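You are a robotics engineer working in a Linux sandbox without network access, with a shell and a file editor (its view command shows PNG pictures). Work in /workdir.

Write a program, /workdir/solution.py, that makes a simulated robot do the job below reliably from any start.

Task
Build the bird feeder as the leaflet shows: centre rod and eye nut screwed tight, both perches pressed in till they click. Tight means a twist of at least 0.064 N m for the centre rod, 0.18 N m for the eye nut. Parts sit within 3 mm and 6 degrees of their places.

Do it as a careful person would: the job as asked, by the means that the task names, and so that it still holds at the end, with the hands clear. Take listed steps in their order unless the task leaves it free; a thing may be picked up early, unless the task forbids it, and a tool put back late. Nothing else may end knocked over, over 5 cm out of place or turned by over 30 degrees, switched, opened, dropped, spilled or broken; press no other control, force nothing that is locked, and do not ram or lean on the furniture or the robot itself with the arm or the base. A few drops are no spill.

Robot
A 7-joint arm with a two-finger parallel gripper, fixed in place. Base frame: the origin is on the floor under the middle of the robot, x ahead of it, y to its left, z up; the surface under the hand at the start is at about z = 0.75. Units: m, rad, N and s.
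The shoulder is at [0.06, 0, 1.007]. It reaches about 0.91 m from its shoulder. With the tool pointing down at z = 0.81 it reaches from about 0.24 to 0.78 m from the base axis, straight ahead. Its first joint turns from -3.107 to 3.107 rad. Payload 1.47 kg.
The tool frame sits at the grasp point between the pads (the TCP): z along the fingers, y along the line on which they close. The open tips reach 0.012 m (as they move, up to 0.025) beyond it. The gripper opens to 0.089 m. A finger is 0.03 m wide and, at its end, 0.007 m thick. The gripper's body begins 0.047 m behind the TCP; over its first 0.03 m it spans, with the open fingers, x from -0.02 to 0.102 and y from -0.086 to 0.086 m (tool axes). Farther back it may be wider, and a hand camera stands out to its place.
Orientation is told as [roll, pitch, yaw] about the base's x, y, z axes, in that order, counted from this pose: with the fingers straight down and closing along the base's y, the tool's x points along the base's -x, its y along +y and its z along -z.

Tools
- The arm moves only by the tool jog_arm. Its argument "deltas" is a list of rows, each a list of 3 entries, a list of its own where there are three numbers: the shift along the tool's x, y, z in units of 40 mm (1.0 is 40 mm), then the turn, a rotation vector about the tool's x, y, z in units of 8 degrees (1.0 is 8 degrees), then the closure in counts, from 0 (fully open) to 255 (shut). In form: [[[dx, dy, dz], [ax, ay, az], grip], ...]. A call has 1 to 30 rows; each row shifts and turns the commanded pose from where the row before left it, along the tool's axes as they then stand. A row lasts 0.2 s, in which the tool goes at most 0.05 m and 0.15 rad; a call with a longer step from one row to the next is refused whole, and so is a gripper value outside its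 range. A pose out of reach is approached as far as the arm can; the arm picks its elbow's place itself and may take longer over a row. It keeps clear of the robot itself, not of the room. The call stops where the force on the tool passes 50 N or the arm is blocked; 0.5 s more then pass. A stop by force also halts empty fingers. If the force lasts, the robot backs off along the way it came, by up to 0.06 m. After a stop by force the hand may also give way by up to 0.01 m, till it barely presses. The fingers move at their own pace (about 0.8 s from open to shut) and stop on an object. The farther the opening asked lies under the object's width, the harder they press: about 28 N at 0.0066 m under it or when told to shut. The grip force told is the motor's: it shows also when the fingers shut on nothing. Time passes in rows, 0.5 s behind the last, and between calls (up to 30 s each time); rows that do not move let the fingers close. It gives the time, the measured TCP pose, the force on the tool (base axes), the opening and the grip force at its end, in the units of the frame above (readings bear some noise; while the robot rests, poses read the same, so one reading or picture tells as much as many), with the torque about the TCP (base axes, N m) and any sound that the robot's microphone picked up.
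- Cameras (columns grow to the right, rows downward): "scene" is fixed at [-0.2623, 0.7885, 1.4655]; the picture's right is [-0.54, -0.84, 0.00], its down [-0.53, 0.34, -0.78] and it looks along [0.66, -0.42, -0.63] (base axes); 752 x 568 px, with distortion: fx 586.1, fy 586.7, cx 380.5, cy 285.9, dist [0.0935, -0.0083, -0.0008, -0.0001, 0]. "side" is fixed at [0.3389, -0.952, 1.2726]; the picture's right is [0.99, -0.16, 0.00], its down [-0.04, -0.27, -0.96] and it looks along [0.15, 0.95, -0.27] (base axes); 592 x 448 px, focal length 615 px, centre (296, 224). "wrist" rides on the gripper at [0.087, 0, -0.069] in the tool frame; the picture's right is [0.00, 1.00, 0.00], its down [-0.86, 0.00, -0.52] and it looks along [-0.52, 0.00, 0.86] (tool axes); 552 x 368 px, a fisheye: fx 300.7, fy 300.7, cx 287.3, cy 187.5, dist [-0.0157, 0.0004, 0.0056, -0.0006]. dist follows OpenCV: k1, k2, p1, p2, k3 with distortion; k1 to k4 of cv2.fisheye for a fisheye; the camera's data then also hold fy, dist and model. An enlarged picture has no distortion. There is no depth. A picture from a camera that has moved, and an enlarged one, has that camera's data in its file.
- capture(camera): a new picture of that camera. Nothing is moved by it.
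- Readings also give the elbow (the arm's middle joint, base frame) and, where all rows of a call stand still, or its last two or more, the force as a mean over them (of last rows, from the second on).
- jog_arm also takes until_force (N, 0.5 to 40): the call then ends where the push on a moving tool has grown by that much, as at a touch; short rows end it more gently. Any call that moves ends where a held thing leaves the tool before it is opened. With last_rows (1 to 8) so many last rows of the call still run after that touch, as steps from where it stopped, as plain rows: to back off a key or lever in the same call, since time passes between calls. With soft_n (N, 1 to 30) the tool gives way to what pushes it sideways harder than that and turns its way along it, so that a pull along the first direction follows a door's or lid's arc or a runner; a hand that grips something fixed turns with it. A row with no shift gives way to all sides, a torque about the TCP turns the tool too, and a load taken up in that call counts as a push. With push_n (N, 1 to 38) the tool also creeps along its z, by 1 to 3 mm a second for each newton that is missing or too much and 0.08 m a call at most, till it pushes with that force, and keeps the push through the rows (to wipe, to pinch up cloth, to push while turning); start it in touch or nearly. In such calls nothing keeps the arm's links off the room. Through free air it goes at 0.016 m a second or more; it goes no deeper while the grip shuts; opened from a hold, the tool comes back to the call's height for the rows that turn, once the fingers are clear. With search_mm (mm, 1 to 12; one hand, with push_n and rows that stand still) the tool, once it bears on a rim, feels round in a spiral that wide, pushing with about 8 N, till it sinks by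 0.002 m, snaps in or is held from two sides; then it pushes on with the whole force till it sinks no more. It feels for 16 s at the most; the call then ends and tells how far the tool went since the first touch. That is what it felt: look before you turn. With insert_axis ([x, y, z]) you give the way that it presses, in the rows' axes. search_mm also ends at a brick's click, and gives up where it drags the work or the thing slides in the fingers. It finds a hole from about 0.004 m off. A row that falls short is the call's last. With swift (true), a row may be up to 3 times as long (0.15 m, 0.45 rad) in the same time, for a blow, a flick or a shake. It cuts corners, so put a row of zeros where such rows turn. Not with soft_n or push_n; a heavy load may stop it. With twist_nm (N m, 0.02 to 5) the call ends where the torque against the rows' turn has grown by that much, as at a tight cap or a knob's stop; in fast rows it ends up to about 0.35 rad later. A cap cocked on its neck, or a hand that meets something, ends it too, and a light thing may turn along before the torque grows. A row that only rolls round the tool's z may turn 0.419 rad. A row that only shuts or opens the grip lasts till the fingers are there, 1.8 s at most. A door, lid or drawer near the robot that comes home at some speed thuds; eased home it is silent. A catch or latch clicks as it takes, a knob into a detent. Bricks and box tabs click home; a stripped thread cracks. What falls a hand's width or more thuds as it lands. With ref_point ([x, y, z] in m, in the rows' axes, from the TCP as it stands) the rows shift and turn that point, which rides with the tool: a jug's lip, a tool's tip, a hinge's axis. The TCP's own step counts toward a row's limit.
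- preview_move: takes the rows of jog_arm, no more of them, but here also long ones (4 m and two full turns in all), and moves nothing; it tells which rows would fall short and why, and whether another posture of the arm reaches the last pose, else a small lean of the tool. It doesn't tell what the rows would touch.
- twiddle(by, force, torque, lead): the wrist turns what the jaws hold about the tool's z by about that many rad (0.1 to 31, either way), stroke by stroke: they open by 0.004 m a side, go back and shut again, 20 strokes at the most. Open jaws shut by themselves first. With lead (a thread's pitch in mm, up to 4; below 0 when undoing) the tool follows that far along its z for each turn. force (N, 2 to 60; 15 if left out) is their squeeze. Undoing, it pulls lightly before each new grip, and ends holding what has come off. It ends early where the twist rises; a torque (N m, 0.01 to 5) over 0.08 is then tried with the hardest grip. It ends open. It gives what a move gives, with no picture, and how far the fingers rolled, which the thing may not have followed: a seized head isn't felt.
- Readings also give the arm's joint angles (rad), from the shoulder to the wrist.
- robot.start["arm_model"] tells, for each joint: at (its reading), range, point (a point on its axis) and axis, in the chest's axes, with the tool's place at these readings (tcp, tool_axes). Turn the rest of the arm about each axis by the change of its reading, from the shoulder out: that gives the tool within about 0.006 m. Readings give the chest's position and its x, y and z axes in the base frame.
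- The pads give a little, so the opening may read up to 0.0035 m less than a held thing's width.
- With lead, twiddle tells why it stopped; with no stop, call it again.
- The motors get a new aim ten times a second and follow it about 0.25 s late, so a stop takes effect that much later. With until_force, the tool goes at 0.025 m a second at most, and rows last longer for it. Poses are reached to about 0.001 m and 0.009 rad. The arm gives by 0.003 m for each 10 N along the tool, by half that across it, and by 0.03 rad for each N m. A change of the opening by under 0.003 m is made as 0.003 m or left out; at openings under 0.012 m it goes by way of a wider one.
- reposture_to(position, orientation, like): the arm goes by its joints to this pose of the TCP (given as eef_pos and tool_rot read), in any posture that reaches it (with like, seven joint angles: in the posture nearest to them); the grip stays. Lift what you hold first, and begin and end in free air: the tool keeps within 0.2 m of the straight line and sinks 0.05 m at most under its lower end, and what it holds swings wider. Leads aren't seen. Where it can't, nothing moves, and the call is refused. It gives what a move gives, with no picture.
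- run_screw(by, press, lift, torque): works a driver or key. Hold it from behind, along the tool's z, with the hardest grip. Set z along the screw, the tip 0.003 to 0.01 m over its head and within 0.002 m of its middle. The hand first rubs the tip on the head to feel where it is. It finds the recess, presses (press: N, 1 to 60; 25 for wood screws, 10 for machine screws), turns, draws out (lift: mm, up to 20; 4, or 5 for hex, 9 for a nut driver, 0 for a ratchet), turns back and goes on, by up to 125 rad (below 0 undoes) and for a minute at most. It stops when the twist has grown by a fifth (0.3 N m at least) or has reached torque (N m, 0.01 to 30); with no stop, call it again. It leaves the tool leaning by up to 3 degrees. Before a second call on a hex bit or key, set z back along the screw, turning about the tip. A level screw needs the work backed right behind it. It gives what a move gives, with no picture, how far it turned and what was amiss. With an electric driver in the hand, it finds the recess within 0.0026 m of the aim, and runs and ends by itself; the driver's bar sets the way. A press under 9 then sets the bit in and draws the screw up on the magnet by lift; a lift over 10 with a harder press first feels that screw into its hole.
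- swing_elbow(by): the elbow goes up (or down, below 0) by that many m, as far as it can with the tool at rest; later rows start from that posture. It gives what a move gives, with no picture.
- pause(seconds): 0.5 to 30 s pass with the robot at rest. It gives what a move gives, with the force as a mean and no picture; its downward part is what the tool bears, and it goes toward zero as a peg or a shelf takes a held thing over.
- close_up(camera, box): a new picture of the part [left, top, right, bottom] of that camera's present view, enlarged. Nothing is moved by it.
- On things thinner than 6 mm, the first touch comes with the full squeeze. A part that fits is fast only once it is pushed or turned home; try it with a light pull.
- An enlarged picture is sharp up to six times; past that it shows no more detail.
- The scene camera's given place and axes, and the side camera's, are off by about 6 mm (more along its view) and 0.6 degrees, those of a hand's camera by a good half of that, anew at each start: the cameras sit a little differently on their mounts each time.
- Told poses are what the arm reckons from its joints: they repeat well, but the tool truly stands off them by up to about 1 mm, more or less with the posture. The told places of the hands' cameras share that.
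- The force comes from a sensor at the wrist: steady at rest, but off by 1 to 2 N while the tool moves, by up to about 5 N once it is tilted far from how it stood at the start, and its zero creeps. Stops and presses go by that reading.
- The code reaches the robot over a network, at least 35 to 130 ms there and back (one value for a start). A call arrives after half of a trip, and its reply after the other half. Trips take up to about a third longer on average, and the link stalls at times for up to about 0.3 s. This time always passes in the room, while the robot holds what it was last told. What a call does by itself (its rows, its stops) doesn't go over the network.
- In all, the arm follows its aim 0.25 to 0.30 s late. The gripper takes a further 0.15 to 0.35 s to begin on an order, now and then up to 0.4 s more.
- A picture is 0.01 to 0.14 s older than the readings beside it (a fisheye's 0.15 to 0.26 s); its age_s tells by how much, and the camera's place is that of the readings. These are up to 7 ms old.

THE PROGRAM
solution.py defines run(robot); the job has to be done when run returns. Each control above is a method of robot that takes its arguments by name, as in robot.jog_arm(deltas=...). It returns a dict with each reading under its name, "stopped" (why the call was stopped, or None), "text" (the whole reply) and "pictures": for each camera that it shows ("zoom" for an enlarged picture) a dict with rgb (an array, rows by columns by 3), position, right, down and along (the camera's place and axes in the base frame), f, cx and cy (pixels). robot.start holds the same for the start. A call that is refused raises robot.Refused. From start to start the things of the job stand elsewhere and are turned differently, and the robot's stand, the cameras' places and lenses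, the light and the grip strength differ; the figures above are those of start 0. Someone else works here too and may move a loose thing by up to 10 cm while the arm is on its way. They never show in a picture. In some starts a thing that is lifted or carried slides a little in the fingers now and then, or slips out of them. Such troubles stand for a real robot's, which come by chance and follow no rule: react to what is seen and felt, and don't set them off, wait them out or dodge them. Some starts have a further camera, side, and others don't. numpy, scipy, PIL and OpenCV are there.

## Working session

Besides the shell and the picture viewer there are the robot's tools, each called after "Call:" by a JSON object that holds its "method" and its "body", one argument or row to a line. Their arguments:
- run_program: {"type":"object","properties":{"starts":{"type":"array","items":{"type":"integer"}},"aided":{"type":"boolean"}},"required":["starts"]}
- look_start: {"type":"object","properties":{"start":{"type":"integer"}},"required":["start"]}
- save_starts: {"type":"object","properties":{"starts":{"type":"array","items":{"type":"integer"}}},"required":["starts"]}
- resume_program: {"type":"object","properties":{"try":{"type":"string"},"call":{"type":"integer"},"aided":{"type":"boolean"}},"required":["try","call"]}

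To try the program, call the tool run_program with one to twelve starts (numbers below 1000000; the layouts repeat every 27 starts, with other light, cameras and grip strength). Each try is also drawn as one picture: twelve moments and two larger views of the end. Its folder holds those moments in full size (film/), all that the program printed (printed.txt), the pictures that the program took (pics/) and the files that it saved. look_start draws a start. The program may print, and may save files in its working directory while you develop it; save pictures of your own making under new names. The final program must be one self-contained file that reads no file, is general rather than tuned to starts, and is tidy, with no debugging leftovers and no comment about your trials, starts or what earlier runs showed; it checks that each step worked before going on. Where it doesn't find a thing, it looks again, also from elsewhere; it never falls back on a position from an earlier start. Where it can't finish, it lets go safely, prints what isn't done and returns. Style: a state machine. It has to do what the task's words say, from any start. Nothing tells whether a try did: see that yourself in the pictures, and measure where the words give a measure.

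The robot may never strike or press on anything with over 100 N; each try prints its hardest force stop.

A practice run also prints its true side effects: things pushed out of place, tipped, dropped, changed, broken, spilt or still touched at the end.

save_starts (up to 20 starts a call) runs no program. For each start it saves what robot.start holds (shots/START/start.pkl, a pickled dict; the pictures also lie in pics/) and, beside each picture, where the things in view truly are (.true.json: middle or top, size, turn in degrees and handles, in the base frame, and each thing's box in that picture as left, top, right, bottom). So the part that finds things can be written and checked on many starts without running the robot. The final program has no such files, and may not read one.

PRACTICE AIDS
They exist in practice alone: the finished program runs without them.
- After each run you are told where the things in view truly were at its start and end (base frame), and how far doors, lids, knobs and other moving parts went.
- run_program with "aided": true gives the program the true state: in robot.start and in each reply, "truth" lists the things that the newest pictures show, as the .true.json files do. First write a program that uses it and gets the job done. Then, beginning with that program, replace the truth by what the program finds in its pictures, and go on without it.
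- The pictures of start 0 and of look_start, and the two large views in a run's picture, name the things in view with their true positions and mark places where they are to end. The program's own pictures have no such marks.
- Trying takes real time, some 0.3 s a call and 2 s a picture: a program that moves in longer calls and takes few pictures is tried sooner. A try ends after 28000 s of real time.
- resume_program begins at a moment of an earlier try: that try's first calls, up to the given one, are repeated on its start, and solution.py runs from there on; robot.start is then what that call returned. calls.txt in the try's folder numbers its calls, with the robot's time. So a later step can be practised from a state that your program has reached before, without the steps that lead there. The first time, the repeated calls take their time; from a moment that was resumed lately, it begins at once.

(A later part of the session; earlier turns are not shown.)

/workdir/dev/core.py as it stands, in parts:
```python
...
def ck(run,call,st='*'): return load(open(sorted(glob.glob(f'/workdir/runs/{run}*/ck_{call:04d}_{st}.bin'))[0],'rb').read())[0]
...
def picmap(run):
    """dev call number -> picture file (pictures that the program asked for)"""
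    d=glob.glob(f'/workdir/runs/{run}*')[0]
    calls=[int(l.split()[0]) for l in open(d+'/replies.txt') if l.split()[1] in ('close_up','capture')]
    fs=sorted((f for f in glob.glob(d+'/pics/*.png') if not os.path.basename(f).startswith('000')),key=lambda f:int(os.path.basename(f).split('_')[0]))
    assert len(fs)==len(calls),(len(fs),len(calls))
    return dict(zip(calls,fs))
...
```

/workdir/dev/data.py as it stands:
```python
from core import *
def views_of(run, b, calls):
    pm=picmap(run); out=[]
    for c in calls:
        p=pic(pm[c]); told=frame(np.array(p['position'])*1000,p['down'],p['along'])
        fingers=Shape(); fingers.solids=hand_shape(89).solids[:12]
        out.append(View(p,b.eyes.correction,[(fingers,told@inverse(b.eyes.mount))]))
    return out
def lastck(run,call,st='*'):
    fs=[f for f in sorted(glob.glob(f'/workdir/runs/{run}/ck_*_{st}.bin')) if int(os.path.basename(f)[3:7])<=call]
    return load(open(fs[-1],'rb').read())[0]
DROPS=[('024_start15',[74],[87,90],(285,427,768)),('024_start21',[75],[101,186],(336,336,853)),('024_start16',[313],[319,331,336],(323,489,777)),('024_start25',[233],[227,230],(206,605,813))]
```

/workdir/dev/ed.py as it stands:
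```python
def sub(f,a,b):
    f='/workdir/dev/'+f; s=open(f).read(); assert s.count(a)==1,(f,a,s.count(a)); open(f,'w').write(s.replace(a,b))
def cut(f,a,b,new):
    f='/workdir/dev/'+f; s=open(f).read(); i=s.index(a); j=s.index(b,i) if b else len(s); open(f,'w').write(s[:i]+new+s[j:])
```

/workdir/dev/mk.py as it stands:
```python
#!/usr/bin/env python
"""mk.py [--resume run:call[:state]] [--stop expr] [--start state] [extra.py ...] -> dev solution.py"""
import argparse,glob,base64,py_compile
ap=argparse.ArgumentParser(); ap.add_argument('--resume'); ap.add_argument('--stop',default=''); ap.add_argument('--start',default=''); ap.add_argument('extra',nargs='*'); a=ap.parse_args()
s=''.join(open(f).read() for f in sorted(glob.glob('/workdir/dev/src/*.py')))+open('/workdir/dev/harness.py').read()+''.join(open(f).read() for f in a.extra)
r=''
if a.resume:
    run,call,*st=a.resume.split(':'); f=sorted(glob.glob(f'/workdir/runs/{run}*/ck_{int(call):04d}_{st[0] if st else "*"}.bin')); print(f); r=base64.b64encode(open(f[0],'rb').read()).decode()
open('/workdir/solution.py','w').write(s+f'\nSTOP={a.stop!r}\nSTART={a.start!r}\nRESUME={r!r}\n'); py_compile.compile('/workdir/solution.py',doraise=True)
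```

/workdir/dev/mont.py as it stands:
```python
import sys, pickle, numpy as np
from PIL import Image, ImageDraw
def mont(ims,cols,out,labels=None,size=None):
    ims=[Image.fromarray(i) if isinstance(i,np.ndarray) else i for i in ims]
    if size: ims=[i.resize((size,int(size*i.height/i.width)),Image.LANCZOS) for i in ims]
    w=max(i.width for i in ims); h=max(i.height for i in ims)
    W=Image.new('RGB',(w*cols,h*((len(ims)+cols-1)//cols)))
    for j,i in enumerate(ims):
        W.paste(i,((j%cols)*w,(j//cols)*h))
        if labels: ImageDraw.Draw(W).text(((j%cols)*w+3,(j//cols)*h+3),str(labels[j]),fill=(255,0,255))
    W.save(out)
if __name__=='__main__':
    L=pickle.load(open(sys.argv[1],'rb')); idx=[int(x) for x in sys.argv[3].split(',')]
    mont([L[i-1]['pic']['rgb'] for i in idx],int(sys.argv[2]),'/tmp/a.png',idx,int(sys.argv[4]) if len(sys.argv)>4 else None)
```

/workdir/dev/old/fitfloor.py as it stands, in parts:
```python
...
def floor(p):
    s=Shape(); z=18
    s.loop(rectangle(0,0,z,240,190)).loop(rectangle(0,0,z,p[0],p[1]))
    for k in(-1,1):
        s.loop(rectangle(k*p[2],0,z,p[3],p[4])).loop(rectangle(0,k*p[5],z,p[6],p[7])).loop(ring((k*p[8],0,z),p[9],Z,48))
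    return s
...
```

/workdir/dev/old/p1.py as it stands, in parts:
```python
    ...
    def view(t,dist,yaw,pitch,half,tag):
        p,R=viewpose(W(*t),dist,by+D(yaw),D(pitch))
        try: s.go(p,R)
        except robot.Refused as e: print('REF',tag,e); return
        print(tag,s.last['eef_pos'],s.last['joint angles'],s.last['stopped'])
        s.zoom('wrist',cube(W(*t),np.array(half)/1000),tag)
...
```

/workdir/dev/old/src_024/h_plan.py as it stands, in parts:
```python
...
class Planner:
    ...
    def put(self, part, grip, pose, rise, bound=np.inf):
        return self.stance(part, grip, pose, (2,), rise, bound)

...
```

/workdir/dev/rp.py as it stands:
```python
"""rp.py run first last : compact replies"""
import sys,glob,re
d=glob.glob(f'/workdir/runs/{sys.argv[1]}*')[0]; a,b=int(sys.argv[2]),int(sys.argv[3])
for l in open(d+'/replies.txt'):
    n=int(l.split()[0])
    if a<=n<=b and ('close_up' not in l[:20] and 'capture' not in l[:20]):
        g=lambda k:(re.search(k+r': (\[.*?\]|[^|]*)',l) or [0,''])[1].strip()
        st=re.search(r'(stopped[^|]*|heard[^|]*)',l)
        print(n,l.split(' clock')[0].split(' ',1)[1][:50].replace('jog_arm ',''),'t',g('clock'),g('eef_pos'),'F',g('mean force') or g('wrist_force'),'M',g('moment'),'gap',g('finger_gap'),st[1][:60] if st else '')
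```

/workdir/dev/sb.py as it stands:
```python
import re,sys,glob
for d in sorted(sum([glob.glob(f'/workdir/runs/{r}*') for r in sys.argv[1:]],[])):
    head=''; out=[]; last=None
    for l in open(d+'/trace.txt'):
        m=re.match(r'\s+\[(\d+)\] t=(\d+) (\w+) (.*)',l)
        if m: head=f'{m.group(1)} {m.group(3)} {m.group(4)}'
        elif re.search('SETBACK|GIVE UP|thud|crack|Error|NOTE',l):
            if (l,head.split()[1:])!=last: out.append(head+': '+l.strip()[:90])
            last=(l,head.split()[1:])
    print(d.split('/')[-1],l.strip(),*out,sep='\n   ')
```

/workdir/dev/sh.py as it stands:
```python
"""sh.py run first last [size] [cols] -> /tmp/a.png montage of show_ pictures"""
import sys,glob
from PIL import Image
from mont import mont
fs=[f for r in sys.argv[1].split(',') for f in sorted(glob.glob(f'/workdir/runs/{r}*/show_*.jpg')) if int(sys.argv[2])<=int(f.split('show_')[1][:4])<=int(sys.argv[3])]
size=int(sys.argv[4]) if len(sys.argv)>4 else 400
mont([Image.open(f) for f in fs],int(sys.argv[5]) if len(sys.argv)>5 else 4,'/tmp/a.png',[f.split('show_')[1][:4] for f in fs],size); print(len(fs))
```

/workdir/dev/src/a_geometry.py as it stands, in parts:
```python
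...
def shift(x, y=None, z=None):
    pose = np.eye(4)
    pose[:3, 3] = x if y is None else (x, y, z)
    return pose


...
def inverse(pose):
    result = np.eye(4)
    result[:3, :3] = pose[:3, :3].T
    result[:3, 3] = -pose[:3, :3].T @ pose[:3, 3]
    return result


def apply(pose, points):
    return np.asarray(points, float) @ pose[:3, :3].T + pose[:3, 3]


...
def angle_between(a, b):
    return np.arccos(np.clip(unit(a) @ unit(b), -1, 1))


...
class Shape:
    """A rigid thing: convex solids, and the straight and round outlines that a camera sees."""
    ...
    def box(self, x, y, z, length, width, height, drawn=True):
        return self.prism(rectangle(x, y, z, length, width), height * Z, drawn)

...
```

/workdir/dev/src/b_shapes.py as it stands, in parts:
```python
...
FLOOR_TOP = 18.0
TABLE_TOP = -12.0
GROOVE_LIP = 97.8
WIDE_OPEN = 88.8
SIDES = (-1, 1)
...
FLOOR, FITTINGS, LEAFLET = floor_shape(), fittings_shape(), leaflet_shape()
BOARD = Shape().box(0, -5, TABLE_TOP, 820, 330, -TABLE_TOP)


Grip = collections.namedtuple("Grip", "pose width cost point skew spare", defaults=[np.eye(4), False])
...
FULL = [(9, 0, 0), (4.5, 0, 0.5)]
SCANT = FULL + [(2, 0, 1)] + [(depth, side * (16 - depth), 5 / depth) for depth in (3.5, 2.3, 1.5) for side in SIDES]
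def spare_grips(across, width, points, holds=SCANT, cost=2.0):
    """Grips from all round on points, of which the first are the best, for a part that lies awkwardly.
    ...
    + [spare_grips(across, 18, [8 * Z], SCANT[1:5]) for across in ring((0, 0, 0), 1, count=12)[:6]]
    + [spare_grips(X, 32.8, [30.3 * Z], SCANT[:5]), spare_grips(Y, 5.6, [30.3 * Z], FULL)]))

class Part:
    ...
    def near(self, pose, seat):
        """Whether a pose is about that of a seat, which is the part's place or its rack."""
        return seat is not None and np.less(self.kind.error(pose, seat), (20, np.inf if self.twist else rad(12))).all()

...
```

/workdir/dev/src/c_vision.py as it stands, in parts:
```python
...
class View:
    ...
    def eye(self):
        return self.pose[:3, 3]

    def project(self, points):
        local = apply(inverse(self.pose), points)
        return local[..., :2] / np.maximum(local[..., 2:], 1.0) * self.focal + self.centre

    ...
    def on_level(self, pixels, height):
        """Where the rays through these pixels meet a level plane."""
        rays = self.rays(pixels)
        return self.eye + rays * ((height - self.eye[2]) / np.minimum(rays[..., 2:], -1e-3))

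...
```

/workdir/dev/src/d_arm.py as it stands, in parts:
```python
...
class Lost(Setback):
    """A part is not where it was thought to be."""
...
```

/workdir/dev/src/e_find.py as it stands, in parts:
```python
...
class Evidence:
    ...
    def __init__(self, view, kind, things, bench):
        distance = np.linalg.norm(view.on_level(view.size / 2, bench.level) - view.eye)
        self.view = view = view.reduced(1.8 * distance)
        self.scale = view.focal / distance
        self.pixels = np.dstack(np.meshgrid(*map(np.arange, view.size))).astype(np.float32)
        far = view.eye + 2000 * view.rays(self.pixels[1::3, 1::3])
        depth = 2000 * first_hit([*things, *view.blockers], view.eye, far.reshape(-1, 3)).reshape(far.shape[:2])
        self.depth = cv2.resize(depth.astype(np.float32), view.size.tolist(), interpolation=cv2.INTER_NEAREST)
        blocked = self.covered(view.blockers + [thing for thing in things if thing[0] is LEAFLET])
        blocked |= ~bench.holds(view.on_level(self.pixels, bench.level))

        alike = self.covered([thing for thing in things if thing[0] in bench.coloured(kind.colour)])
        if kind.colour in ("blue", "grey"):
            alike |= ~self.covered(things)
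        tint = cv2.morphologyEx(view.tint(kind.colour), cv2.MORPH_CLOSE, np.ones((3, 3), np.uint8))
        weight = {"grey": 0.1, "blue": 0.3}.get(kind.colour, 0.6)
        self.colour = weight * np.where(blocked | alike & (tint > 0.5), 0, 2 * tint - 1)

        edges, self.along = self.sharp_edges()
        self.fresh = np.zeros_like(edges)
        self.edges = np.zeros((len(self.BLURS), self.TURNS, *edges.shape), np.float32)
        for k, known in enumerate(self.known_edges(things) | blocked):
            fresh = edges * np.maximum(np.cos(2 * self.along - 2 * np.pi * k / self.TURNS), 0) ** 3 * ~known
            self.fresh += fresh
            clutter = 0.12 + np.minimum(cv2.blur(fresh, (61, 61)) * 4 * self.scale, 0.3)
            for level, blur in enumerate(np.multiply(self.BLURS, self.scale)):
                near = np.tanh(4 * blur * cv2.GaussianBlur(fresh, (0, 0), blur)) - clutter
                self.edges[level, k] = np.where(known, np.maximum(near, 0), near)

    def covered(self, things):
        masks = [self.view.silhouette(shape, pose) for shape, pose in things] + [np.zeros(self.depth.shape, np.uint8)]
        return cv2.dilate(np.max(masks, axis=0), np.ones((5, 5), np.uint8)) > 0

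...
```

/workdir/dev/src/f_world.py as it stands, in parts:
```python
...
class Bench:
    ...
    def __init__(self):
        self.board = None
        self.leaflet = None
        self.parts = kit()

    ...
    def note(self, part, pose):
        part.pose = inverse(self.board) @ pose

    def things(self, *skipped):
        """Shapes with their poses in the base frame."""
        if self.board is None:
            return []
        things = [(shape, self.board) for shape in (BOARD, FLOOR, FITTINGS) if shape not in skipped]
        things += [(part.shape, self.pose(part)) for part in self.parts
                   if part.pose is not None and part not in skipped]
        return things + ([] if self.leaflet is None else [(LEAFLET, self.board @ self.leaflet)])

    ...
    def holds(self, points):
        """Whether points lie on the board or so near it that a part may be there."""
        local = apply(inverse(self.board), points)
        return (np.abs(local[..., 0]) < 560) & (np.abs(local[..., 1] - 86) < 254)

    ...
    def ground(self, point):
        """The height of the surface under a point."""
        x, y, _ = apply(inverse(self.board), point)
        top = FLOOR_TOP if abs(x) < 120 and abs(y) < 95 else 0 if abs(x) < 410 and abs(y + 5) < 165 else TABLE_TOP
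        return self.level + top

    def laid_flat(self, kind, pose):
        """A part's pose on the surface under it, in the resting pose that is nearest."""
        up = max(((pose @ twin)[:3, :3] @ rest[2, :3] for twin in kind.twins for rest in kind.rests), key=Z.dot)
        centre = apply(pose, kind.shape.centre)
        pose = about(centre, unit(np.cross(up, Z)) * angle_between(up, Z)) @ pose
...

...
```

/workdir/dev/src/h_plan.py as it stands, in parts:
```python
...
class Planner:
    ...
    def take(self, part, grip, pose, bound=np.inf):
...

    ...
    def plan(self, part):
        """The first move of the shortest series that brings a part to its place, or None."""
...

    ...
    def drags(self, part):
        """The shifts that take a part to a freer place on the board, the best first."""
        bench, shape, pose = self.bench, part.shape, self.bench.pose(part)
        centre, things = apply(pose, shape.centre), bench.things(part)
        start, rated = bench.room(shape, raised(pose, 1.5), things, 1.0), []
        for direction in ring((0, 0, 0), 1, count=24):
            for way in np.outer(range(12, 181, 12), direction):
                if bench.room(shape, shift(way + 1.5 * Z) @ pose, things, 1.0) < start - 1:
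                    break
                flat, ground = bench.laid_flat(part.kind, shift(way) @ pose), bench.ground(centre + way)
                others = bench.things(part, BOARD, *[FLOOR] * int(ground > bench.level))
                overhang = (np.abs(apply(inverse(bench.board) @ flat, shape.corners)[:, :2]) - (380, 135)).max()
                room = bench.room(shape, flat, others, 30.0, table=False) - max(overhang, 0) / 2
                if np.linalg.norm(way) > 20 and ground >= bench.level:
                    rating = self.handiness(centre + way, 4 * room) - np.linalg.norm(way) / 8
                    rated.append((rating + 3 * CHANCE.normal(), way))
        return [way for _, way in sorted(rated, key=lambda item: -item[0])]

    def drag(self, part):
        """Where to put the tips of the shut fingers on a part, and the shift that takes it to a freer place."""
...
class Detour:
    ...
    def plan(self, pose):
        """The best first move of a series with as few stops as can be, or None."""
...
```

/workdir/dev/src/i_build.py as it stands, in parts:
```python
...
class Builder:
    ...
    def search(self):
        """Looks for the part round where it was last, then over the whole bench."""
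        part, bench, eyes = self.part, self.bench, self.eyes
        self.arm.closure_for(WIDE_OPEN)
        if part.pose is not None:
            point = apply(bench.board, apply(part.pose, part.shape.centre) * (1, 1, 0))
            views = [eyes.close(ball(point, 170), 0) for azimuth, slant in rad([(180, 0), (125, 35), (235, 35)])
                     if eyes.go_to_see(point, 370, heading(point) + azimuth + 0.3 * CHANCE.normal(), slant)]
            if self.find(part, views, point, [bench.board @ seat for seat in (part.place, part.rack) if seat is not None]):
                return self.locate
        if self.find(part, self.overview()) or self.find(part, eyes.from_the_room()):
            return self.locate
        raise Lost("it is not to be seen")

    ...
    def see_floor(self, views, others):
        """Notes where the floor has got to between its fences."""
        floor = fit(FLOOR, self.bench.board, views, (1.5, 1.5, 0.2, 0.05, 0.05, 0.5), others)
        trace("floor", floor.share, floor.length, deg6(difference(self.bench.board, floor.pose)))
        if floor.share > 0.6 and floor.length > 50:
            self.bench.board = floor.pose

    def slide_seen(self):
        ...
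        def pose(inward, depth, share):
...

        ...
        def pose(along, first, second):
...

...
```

```bash
cd /workdir/dev; python sb.py 025 | cut -c1-200 | head -70; cat > t26.py <<'EOF'
from data import *
from PIL import Image
ims=[]
for run in ('025_start22','025_start9','025_start23'):
    b=lastck(run,60,'choose'); pm=picmap(run); calls=sorted(pm)[5:9]
    vs=views_of(run,b,calls)
    xs,ys=np.meshgrid(np.arange(-560,560,1.),np.arange(340,-330,-1.)); g=apply(b.bench.board,np.stack([xs,ys,0*xs-12],-1))
    im=np.zeros((*xs.shape,3),np.uint8)
    for k,v in enumerate(vs):
        m=cv2.remap(v.rgb,v.project(g).astype(np.float32),None,cv2.INTER_LINEAR); x0=[-560,-220,0,220][k]; sel=(xs>=x0); im[sel]=m[sel]
    for y in (-170,-200,-230,-260): im[340-y,::6]=(255,0,0)
    ims.append(Image.fromarray(im))
mont(ims,2,'/tmp/a.png',None,800)
EOF
python t26.py
```

```text
025_start15
   end 1298.30
   246 measure second gable wall: NOTE mended True [-55.16  -0.37   6.08]
   311 check first pane: SETBACK it does not sit in its place
   711 drag eye nut: SETBACK the fingers can't get at it
   826 give_up eye nut: GIVE UP
025_start22
   end 3806.50
   519 search second seed cup: SETBACK it is not to be seen
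   2257 give_up second seed cup: GIVE UP
025_start23
   end 4868.00
   454 locate second seed cup: SETBACK it is not where it was
   541 search second seed cup: SETBACK it is not to be seen
   880 locate second seed cup: SETBACK it is not where it was
   911 search second seed cup: SETBACK it is not to be seen
   1223 locate second seed cup: SETBACK it is not where it was
   1232 search second seed cup: SETBACK it is not to be seen
   1563 locate second seed cup: SETBACK it is not where it was
   1572 search second seed cup: SETBACK it is not to be seen
   1786 locate second seed cup: SETBACK it is not where it was
   1876 search second seed cup: SETBACK it is not to be seen
   1955 locate second seed cup: SETBACK it is not where it was
   2037 search second seed cup: SETBACK it is not to be seen
   2618 locate second seed cup: SETBACK it is not where it was
   2627 search second seed cup: SETBACK it is not to be seen
   2718 give_up second seed cup: GIVE UP
025_start9
   end 4514.30
   379 lift first trough board: NOTE put back
   447 lift second trough board: NOTE put back
   489 lift second trough board: SETBACK the arm does not reach its aim
   491 recover second trough board: SETBACK the arm does not reach its aim
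   494 measure second trough board: NOTE mended True [ -0. -59.  11.]
   509 measure second trough board: NOTE mended False [-320. -125.    0.]
   609 search second seed cup: SETBACK it is not to be seen
   1730 locate second seed cup: SETBACK it is not where it was
   1740 search second seed cup: SETBACK it is not to be seen
   2506 give_up second seed cup: GIVE UPTraceback (most recent call last):
  File "/workdir/dev/t26.py", line 5, in <module>
    b=lastck(run,60,'choose'); pm=picmap(run); calls=sorted(pm)[5:9]
  File "/workdir/dev/data.py", line 11, in lastck
    return load(open(fs[-1],'rb').read())[0]
                     ~~^^^^
IndexError: list index out of range
```

```bash
cd /workdir/dev; sed -i "s/lastck(run,60,'choose')/lastck(run,110,'choose')/" t26.py; python t26.py; grep -n "" /workdir/runs/025_start9/trace.txt | sed -n '/\[37[0-9]\] t=.* take first trough/,/check second trough/p' | cut -c1-190 | head -90
```

```text
166:    [373] t=649 take first trough board
167:    plan 2.11 True False 6 [70.    0.   15.47] [-0.34  0.   -0.94] 0.00 [0. 0. 1.] [0. 0. 1.]
168:    hover 0.52 [ 0.23  1.11 -0.01  0.01 -0.01  0.  ]
169:    gap 6.80 [3.02 3.1  0.65] [ 1.04  3.78 -0.8  -0.63  0.06 -0.32] None
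170:    [379] t=661 lift first trough board
171:    in hand 0.67 0.79 160.00 [ 0.04  0.23 -0.07] [-7.23 -0.    7.22 -0.   -1.12  0.  ] TRUE [0.6 1.8 0.3] tilt 3/0
172:    NOTE put back
173:    [387] t=670 locate first trough board
174:    seen at 0.60 0.65 [-0.27  0.5   0.84 -0.3   0.63 -0.41]
175:    moved [ 0.87 -0.55  0.67 -0.    0.02 -0.58] TRUE [0.6 1.5 8.4] tilt 0/0
176:    [394] t=683 take first trough board
177:    plan 2.88 True False 6 [70.    0.   14.14] [-0.26  0.   -0.97] 0.00 [0. 0. 1.] [0. 0. 1.]
178:    hover 0.65 [ 0.91  1.18  0.07 -0.   -0.04 -0.31]
179:    gap 6.00 [-0.02  0.05  0.7 ] [ 0.16  0.29 -0.26  0.23  0.16 -0.02] None
180:    [400] t=696 lift first trough board
181:    in hand 0.50 0.72 115.00 [ 0.19 -0.09 -0.12] [ 4.61  0.   -7.23  0.    0.13  0.  ] TRUE [-0.2  0.6  7.4] tilt 0/0
182:    [405] t=698 carry first trough board
183:    [408] t=706 line_up first trough board
184:    floor 0.94 149.11 [-0.56 -0.14  0.2  -0.01 -0.02  0.03]
185:    in hand 0.55 0.54 124.00 [-0.02 -0.12 -0.16] [-3.08  0.   -7.87 -0.   -1.64  0.  ] TRUE [-0.4  0.2  8.1] tilt 0/0
186:    [413] t=707 tilt_in first trough board
187:    stage 7.31 [ -3.48  -2.13   7.61 -11.73   2.15   0.14] [0.  0.  0.3] 6.00 
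188:    stage 6.91 [  1.84   1.2    7.2  -11.73   2.15   0.14] [-0.2 -0.1  0.1] 6.00 
189:    stage 3.61 [ 1.41  0.43  3.61  0.07 -0.01  0.22] [-0.1  0.2  0.2] 6.00 
190:    down -0.19 [-0.48 -0.8  -0.18  0.07 -0.01  0.22] [-0.1 -0.1  0.1] 6.00 
191:    [418] t=715 release first trough board
192:    [420] t=718 check first trough board
193:    floor 0.93 189.15 [ 0.14  0.45 -0.11  0.02  0.   -0.05]
194:    check 3 0.81 185.00 [ 0.19  0.85 -0.49  5.56 -0.28  0.48] TRUE [-0.2 -0.3 -0.1] tilt 0/0
195:    check 4 0.79 321.00 [ 0.29  0.8  -0.48  5.28 -0.29  0.48] TRUE [-0.2 -0.3 -0.1] tilt 0/0
196:    check 5 0.76 461.00 [ 0.38  0.89 -0.23  4.89 -0.02  0.21] TRUE [-0.2 -0.3 -0.1] tilt 0/0
197:    [434] t=734 choose first trough board
198:    [434] t=734 locate second trough board
199:    seen at 0.55 0.81 [ 2.98  3.66 -0.62  8.15  0.54 -0.41]
200:    moved [ 2.27  1.97 -1.56  8.14  0.6   0.12] TRUE [0.2 4.6 1.5] tilt 0/8
201:    [441] t=744 take second trough board
202:    plan 2.25 True False 6 [70.    0.   15.47] [-0.34  0.   -0.94] 0.00 [ 0.01 -0.14  0.99] [0. 0. 1.]
203:    hover 0.48 [-0.09 -0.02  0.    0.   -0.    0.5 ]
204:    gap 6.00 [1.42 0.99 1.01] [-0.09 -1.99 -0.82  0.32  0.16 -0.3 ] None
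205:    [447] t=757 lift second trough board
206:    in hand 0.63 0.67 256.00 [-0.01  0.05  0.03] [-2.45  0.   10.21  0.    1.02  0.  ] TRUE [0.6 1.2 0.9] tilt 11/8
207:    NOTE put back
208:    [455] t=766 locate second trough board
209:    seen at 0.86 0.89 [ 0.1  -0.72 -0.01 -1.39 -0.44  0.23]
210:    moved [-0.21  0.49  0.65 -0.   -0.06  0.28] TRUE [0.4 4.2 0.8] tilt 0/8
211:    [463] t=777 take second trough board
212:    plan 3.03 True False 6 [70.    0.   14.14] [-0.26  0.   -0.97] 0.00 [ 0.01 -0.14  0.99] [0. 0. 1.]
213:    hover 0.54 [-2.45 -1.9  -0.07  0.05 -0.05  0.03]
214:    gap 6.00 [1.29 1.01 0.87] [ 0.11  1.36 -0.96 -0.58  0.12 -0.17] None
215:    [469] t=788 lift second trough board
216:    in hand 0.60 0.70 240.00 [ 0.08  0.12 -0.06] [ 4.12 -0.   14.38  0.   -1.    0.  ] TRUE [0.4 1.  0.3] tilt 10/8
217:    NOTE put back
218:    [477] t=797 locate second trough board
219:    seen at 0.84 0.89 [ 0.05 -1.8  -0.   -3.64 -0.43  0.12]
220:    moved [ 0.02 -0.12 -0.42 -0.   -0.02  0.06] TRUE [0.4 4.3 1.3] tilt 0/8
221:    [483] t=808 take second trough board
222:    plan 4.23 True False 6 [68.  0. 18.] [-0.5   0.   -0.87] 0.00 [-0.01  0.14  0.99] [0. 0. 1.]
223:    hover 0.45 [-2.13 -2.81  0.06  0.04 -0.05  0.28]
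224:    gap 6.00 [1.3  1.5  0.75] [-1.31 -2.48 -0.73  0.22  0.27  0.04] None
225:    [489] t=820 lift second trough board
226:    SETBACK the arm does not reach its aim
227:    [491] t=822 recover second trough board
228:    SETBACK the arm does not reach its aim
229:    [493] t=824 recover second trough board
230:    [494] t=825 measure second trough board
231:    in hand 0.16 0.48 319.26 [0.3  0.31 0.13] [-1.92  0.   -0.8   0.   11.82  0.  ] TRUE [ 6.   9.2 -9.5] tilt 47/38
232:    NOTE mended True [ -0. -59.  11.]
233:    [502] t=833 carry second trough board
234:    [504] t=842 line_up second trough board
235:    floor 0.92 136.28 [ 0.67 -0.23  0.22  0.01  0.03 -0.07]
236:    in hand 0.62 0.71 183.00 [ 0.06 -0.19 -0.18] [-0.16  0.   -8.37  0.    6.5  -0.  ] TRUE [ 1.8 -1.   2.2] tilt 4/0
237:    [509] t=843 measure second trough board
238:    in hand 0.46 0.75 312.87 [ 0.27  0.2  -0.09] [-4.31  0.   -2.93  0.    2.19  0.  ] TRUE [-1.3 -2.   0.7] tilt 48/47
239:    NOTE mended False [-320. -125.    0.]
240:    [514] t=850 carry second trough board
241:    [518] t=861 line_up second trough board
242:    in hand 0.55 0.63 309.00 [ 0.07 -0.01 -0.19] [-3.42  0.   -1.55  0.    0.7   0.  ] TRUE [1.3 0.6 0.4] tilt 2/0
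243:    [522] t=862 set_down second trough board
244:    set 0.25 [-0.65  0.26  0.25 -0.07 -0.2   0.11] [ 0.3 -0.1  1.5] 6.00 stopped in row 18: t
245:    [525] t=870 locate second trough board
246:    close [(703, 0.83, 0.69), (676, 0.8, 0.69), (646, 0.84, 0.69)]
247:    moved [  -0.3     2.44   28.41 -179.47    1.73    0.06] TRUE [ 0.6  0.5 -0.1] tilt 0/179
248:    [537] t=895 take second trough board
249:    plan 5.05 True False 6 [70.    0.   15.47] [-0.34  0.   -0.94] 0.00 [-0.    0.01  1.  ] [0. 0. 1.]
250:    hover 0.94 [ 0.22 -0.79 -0.14 -0.29 -0.15  0.01]
251:    gap 6.00 [ 0.09 -0.42  0.99] [-0.73 -0.1   0.48 -0.06  0.14  0.08] None
252:    [543] t=908 lift second trough board
253:    in hand 0.65 0.65 417.00 [-0.    0.   -0.26] [ 0.29  0.    1.76 -0.   -0.22 -0.  ] TRUE [-0.   0.7  0.1] tilt 1/1
254:    [548] t=911 carry second trough board
255:    [551] t=922 line_up second trough board
```

View /tmp/a.png

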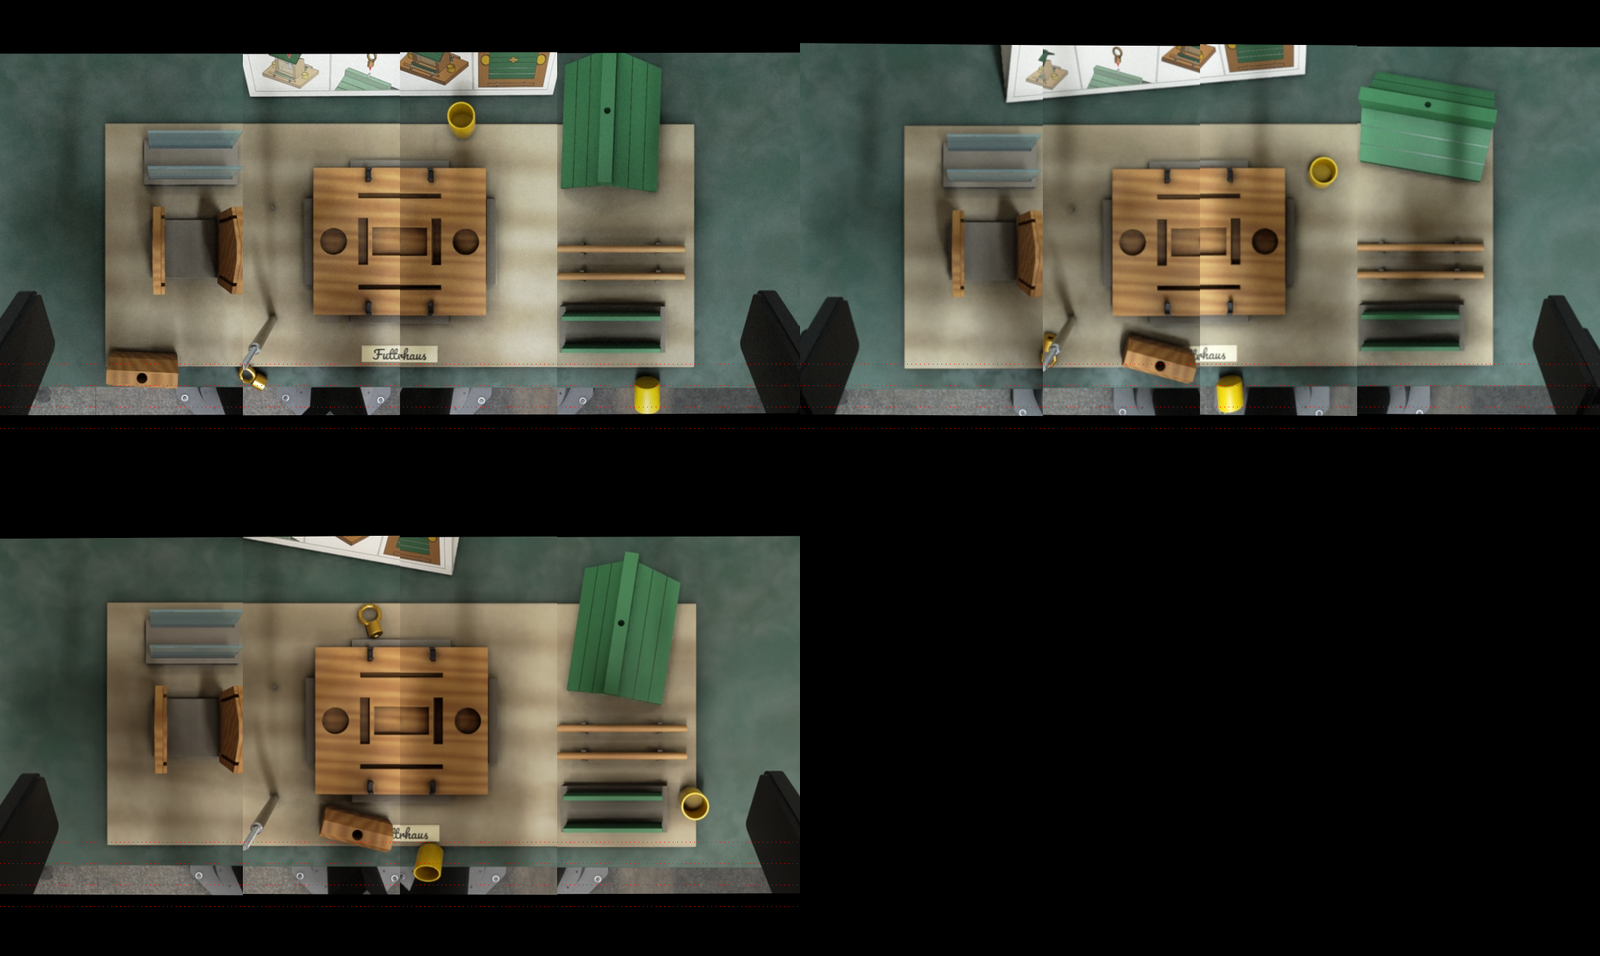

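```bash
cd /workdir/dev; python rp.py 025_start9 483 494; sed -n '/locate eye nut/,$p' /workdir/runs/025_start15/trace.txt | head -12 | cut -c1-200; grep -A8 "check first pane" /workdir/runs/025_start15/trace.txt | head -40| cut -c1-200; python sh.py 025_start15 700 711 500 2; cat > t27.py <<'EOF'
from data import *
for d in sorted(glob.glob('/workdir/runs/02[45]*')):
    run=os.path.basename(d)
    try: b=lastck(run,130,'choose')
    except Exception as e: print(run,e); continue
    pm=picmap(run); vs=views_of(run,b,sorted(pm)[5:9]); out=[]
    for v,x0 in zip(vs,(-330,-110,110,330)):
        xs,ys=np.meshgrid(np.arange(x0-60,x0+60,1.),np.arange(-235,-150,.5)); g=apply(b.bench.board,np.stack([xs,ys,0*xs-12],-1))
        m=cv2.remap(v.tones,v.project(g).astype(np.float32),None,cv2.INTER_LINEAR); p=np.median(m,1); e=np.linalg.norm(p[4:]-p[:-4],axis=1); y=ys[2:-2,0]; e[y>-180]=0; e[y<-228]=0
        out.append(y[e.argmax()])
    print(run,b.bench.board[:2,3],out and np.array(out))
EOF
python t27.py
```

```text
484 {} 17 t 812.9 [0.4944, 0.0843, 0.8941] F [0.0, -0.2, 0.6] M [0.01, -0.07, -0.01] gap 0.022 
485 {} 2 t 813.9 [0.495, 0.0853, 0.8502] F [-0.2, -0.2, 0.5] M [0.0, -0.1, -0.01] gap 0.022 
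486 {} 2 t 815.0 [0.4949, 0.0852, 0.8504] F [-0.24, -0.18, 0.67] M [-0.01, -0.09, -0.01] gap 0.022 
488 {'until_force': 5} 10 t 817.9 [0.4992, 0.0901, 0.8045] F [-0.4, -0.2, 0.7] M [0.01, -0.12, -0.03] gap 0.022 
489 {} 1 t 819.5 [0.5008, 0.0921, 0.8053] F [1.3, 1.5, 0.75] M [0.05, -0.18, -0.08] gap 0.006 
490 {} 5 t 821.3 [0.4947, 0.0927, 0.8266] F [-1.6, 7.2, -2.8] M [0.01, -0.19, -0.08] gap 0.006 
491 {} 2 t 822.4 [0.4942, 0.0921, 0.8273] F [-3.7, 13.0, -4.2] M [0.09, -0.17, -0.1] gap 0.006 
492 {} 2 t 823.5 [0.494, 0.0905, 0.8327] F [-2.2, 2.6, -1.0] M [0.02, -0.17, -0.03] gap 0.006 
493 {} 1 t 824.4 [0.4995, 0.084, 0.8397] F [-0.6, 0.3, 1.1] M [-0.06, -0.16, -0.02] gap 0.006 
494 {} 1 t 825.3 [0.4996, 0.0841, 0.8438] F [-0.1, -0.2, 0.5] M [0.01, -0.09, -0.01] gap 0.006 
    [703] t=1049 locate eye nut
    close [(287, 1.17, 0.6), (269, 1.13, 0.58), (255, 1.17, 0.48)]
    moved [-0.64 -1.45 -0.33 -0.33 -1.68 -3.11] TRUE [-0.9 -0.7  0.7] tilt 88/85
    [711] t=1064 take eye nut
    [711] t=1064 drag eye nut
    SETBACK the fingers can't get at it
    [711] t=1064 recover eye nut
    [713] t=1071 locate eye nut
    close [(360, 1.21, 0.73), (359, 1.21, 0.72), (288, 1.22, 0.53)]
    moved [ 0.01  0.87 -0.24  1.99  0.42  2.61] TRUE [-1.2 -0.6  0.6] tilt 88/87
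    [719] t=1081 take eye nut
    [719] t=1081 drag eye nut
    [311] t=523 check first pane
    floor 0.93 250.85 [0.42 0.27 0.01 0.01 0.02 0.03]
    check 3 0.93 194.00 [-0.   -0.45 -0.52 -0.25  1.91  0.01] TRUE [-1.4 -0.  -1. ] tilt 2/0
    walls 118.44
    SETBACK it does not sit in its place
    [317] t=528 recover first pane
    [319] t=532 locate first pane
    seen at 0.95 0.95 [-0.03  0.01  0.01  0.01  0.05 -0.03]
    moved [-0.03 -0.09  0.12  0.02  0.05  0.03] TRUE [-1.4  0.5 -0.6] tilt 2/2
--
    [354] t=581 check first pane
    floor 0.93 248.91 [ 0.21  0.54 -0.07  0.01  0.01  0.01]
    check 3 0.93 193.00 [-0.   -0.61 -0.18 -0.04 -0.47  0.12] TRUE [ 1.5 -0.1 -0. ] tilt 0/0
    walls 112.32
    [362] t=588 choose first pane
    [362] t=588 locate second pane
    seen at 0.78 0.87 [-0.67  1.42 -6.17  2.45  1.15 -0.15]
    moved [ 1.14 -0.68 -0.11  0.01 -0.   -0.15] TRUE [-0.7  0.8 -0.3] tilt 0/0
    [371] t=601 take second pane
5
024_start15 [403.26 318.83] [-204.5 -205.  -204.5 -203. ]
024_start16 [403.73 387.7 ] [-202.5 -203.5 -203.5 -180. ]
024_start17 [459.34 -10.57] [-205.  -203.5 -204.  -202. ]
024_start18 [368.44 352.2 ] [-234.  -234.  -181.5 -234. ]
024_start20 [510.43  38.97] [-203.5 -203.  -204.  -205. ]
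024_start21 [404.68 317.33] [-204.  -204.  -204.5 -204. ]
024_start22 [403.75 318.62] [-182.  -204.  -180.5 -204. ]
024_start23 [367.75 352.97] [-203.5 -205.  -204.  -204.5]
024_start25 [402.58 387.65] [-234.  -188.5 -181.  -234. ]
024_start26 [474.7  319.13] [-180.  -205.  -203.5 -201. ]
024_start7 [438.24 283.68] [-203.5 -203.5 -223.  -204. ]
024_start9 [332.55 461.07] [-204.  -202.  -204.5 -204. ]
025_start15 [402.64 318.43] [-202.  -203.  -202.5 -203.5]
025_start22 [403.14 317.86] [-180.  -202.5 -180.  -203. ]
025_start23 [367.54 353.91] [-202.5 -204.5 -204.  -180.5]
025_start9 [332.19 459.7 ] [-204.5 -201.  -202.  -201. ]
```

View /tmp/a.png

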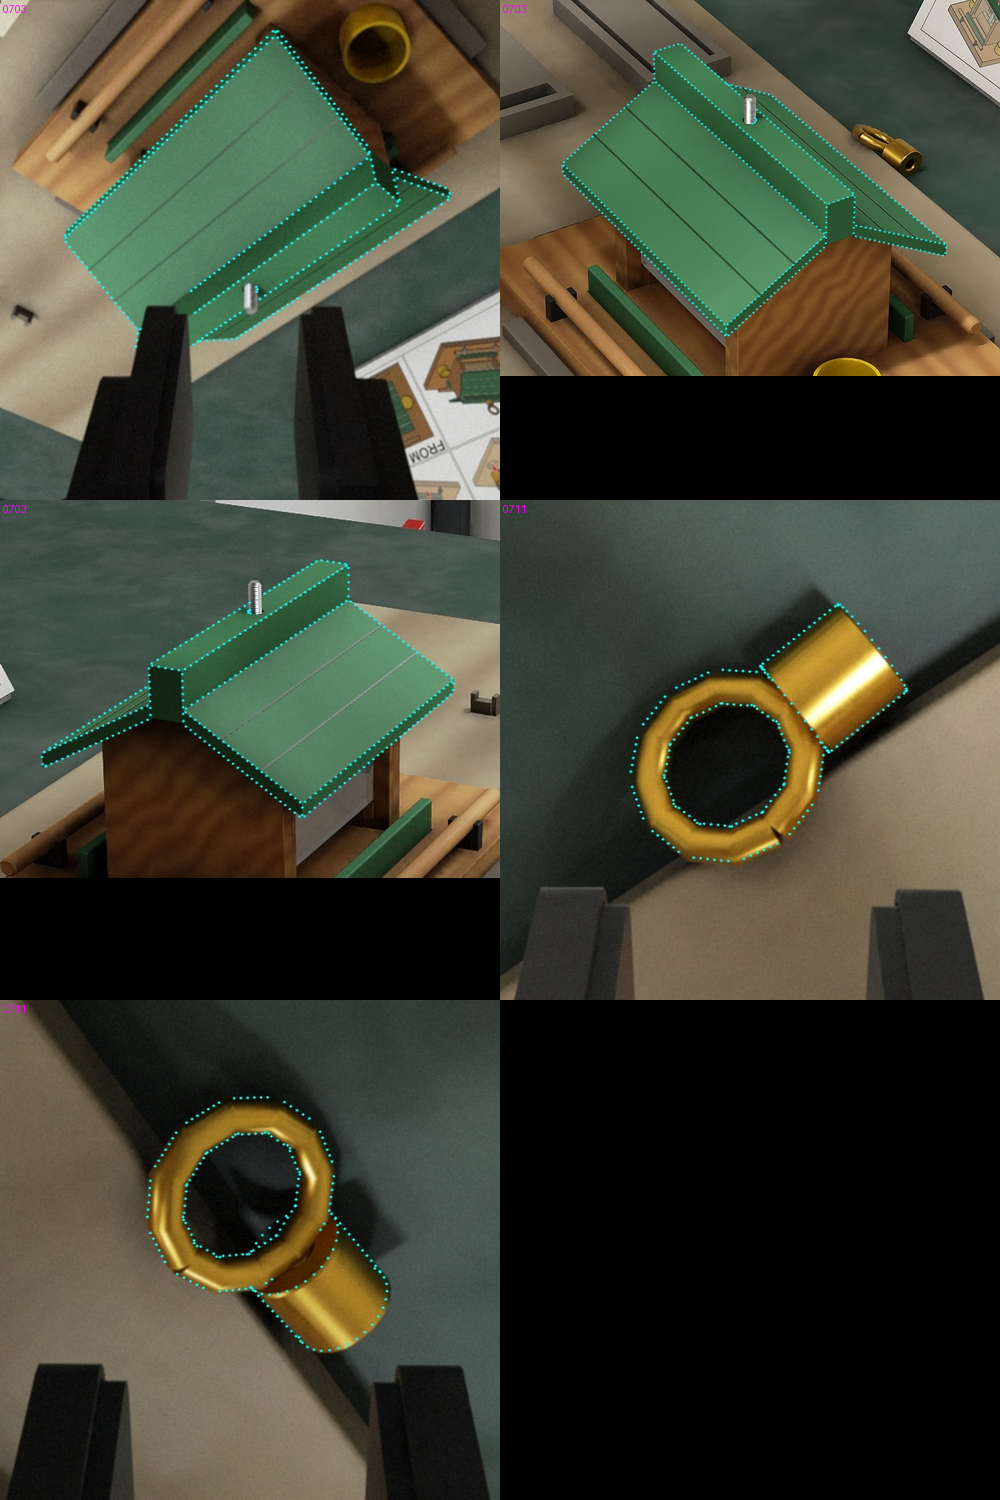

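```bash
cd /workdir/dev; cat > /tmp/e1.py <<'EOF'
from ed import *
sub('src/f_world.py',"(np.abs(local[..., 1] - 86) < 254)","(np.abs(local[..., 1] - 45) < 295)")
sub('src/b_shapes.py',"""BOARD = Shape().box(0, -5, TABLE_TOP, 820, 330, -TABLE_TOP)
""","""BOARD = Shape().box(0, -5, TABLE_TOP, 820, 330, -TABLE_TOP)
BOARD.lines += [((x, TABLE_EDGE, TABLE_TOP), (x + 200, TABLE_EDGE, TABLE_TOP)) for x in range(-600, 600, 200)]
""")
sub('src/b_shapes.py',"TABLE_TOP = -12.0\n","TABLE_TOP = -12.0\nTABLE_EDGE = -204.0\n")
sub('src/e_find.py',"""        if kind.colour in ("blue", "grey"):
            alike |= ~self.covered(things)
""","""        if kind.colour in ("blue", "grey"):
            alike |= ~self.covered(things)
            blocked |= apply(inverse(bench.board), view.on_level(self.pixels, bench.level + TABLE_TOP))[..., 1] < TABLE_EDGE
""")
sub('src/f_world.py',"""        self.board = None
        self.leaflet = None
""","""        self.board = self.leaflet = None
        self.drift = np.eye(4)
""")
sub('src/f_world.py',"""        things = [(shape, self.board) for shape in (BOARD, FLOOR, FITTINGS) if shape not in skipped]
""","""        things = [(shape, self.board if shape is FLOOR else self.board @ self.drift)
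                  for shape in (BOARD, FLOOR, FITTINGS) if shape not in skipped]
""")
sub('src/f_world.py',"""    def things(self, *skipped):
""","""    def follow_floor(self, pose):
        \"\"\"Moves the board's frame along with the floor, which has some play, while all that is not on it stays.\"\"\"
        back = inverse(pose) @ self.board
        self.board = pose
        self.drift, self.leaflet = back @ self.drift, None if self.leaflet is None else back @ self.leaflet
        for part in self.parts:
            part.rack = None if part.rack is None else back @ part.rack
            if part.pose is not None and not part.near(part.pose, part.place):
                part.pose = back @ part.pose

    def things(self, *skipped):
""")
sub('src/i_build.py',"            self.bench.board = floor.pose\n","            self.bench.follow_floor(floor.pose)\n")
sub('src/b_shapes.py',"""    + [spare_grips(X, 32.8, [30.3 * Z], SCANT[:5]), spare_grips(Y, 5.6, [30.3 * Z], FULL)]))""",
"""    + [spare_grips(X, 32.8, [30.3 * Z], SCANT[:5]), spare_grips(Y, 5.6, [30.3 * Z], FULL),
       spare_grips(Z, 46.7, [23.35 * Z], SCANT[:2] + SCANT[3:5] + [(5, side * 7, 0.7) for side in SIDES])]))""")
cut('src/h_plan.py',"                others = bench.things(part, BOARD, *[FLOOR]","                    rating = ","""                under = [BOARD] * int(ground >= bench.level) + [FLOOR] * int(ground > bench.level)
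                overhang = TABLE_EDGE + 70 - apply(inverse(bench.board) @ flat, shape.corners)[:, 1].min()
                room = bench.room(shape, flat, bench.things(part, *under), 30.0, table=False) - max(overhang, 0) / 2
                if np.linalg.norm(way) > 20 and ground >= min(bench.level, bench.ground(centre)):
""")
EOF
PYTHONPATH=. python /tmp/e1.py; sed -i 's/^def load(data): .*/Bench.drift = np.eye(4)\n&/' harness.py; cat > t28.py <<'EOF'
from data import *
def chain(b,n=5):
    part=b.part
    for k in range(n):
        t=time.time(); pl=b.planner.plan(part)
        if pl is None:
            try:
                tool,way=b.planner.drag(part); print('   drag',way@b.bench.board[:3,:3],apply(inverse(b.bench.board),tool[:3,3]),tool[:3,2],f'{time.time()-t:.1f}s'); b.bench.note(part,b.bench.laid_flat(part.kind,shift(way)@b.bench.pose(part))); continue
            except Setback as e: print(e); break
        print('   ',f'{time.time()-t:.1f}s cost {pl.cost:.1f}',pl.final,pl.grip.spare,pl.grip.width,np.array(pl.grip.point),'lean',[round(np.degrees(angle_between((s.pose@pl.grip.pose)[:3,2],-Z))) for s in (pl.take,pl.put)],'up',pl.put.pose[2,:3],'at',apply(inverse(b.bench.board)@pl.put.pose,part.shape.centre),pl.take.opening)
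        if pl.final: break
        b.bench.note(part,pl.settled)
if __name__=='__main__':
    b=ck('025_start15',711,'take'); part=b.part; P=b.bench.pose(part); print(part.pose.round(2))
    ok=[g for g in part.kind.grips if b.planner.take(part,g,P)]; print(len(part.kind.grips),len(ok),collections.Counter(g.width for g in ok))
    print(np.array(b.planner.drags(part)[:3])@b.bench.board[:3,:3], b.planner.drag(part)[1]@b.bench.board[:3,:3])
    chain(b)
EOF
python t28.py; python t23.py 1
```

```text
[[  0.1    0.03  -0.99 -98.99]
 [ -0.86   0.51  -0.07 172.06]
 [  0.5    0.86   0.08  -4.69]
 [  0.     0.     0.     1.  ]]
1378 6 Counter({46.7: 6})
[[-42.44  42.41  -0.05]
 [ -0.02  48.     0.01]
 [ 42.41  42.44   0.07]] [-12.44  46.36  -0.01]
    1.9s cost 9.0 False True 46.7 [ 0.    0.   23.35] lean [5, 30] up [ 0. -1.  0.] at [-320.01 -125.      9.  ] 63
    1.3s cost 4.9 False False 32.8 [ 0.   0.  30.3] lean [55, 35] up [0. 0. 1.] at [-320.03 -125.01   23.3 ] 49
    0.0s cost 0.0 True False 5.6 [ 0  0 19] lean [0, 0] up [-0. -0.  1.] at [  0.    0.  168.8] 22
024_start21 centre rod 4.5 [(122, 0.16, 0.83), (112, 0.16, 0.84), (97, 0.2, 0.79), (96, 0.27, 0.65), (83, 0.22, 0.68)] [336.92 335.06 854.26] (336, 336, 853) 0
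    0.0s cost 0.0 True False 12 [ 0  0 80] lean [0, 0] up [-0.  0.  1.] at [-0.  -0.  85.5] 28
```

```bash
cd /workdir/dev; cat > /tmp/e1.py <<'EOF'
from ed import *
sub('src/i_build.py',"""        raise Lost("it is not to be seen")""","""        self.tries += 4
        raise Lost("it is not to be seen")""")
EOF
PYTHONPATH=. python /tmp/e1.py; ./mk.py; rm -rf /workdir/runs/025_start2[23]
```

```text
(no output)
```

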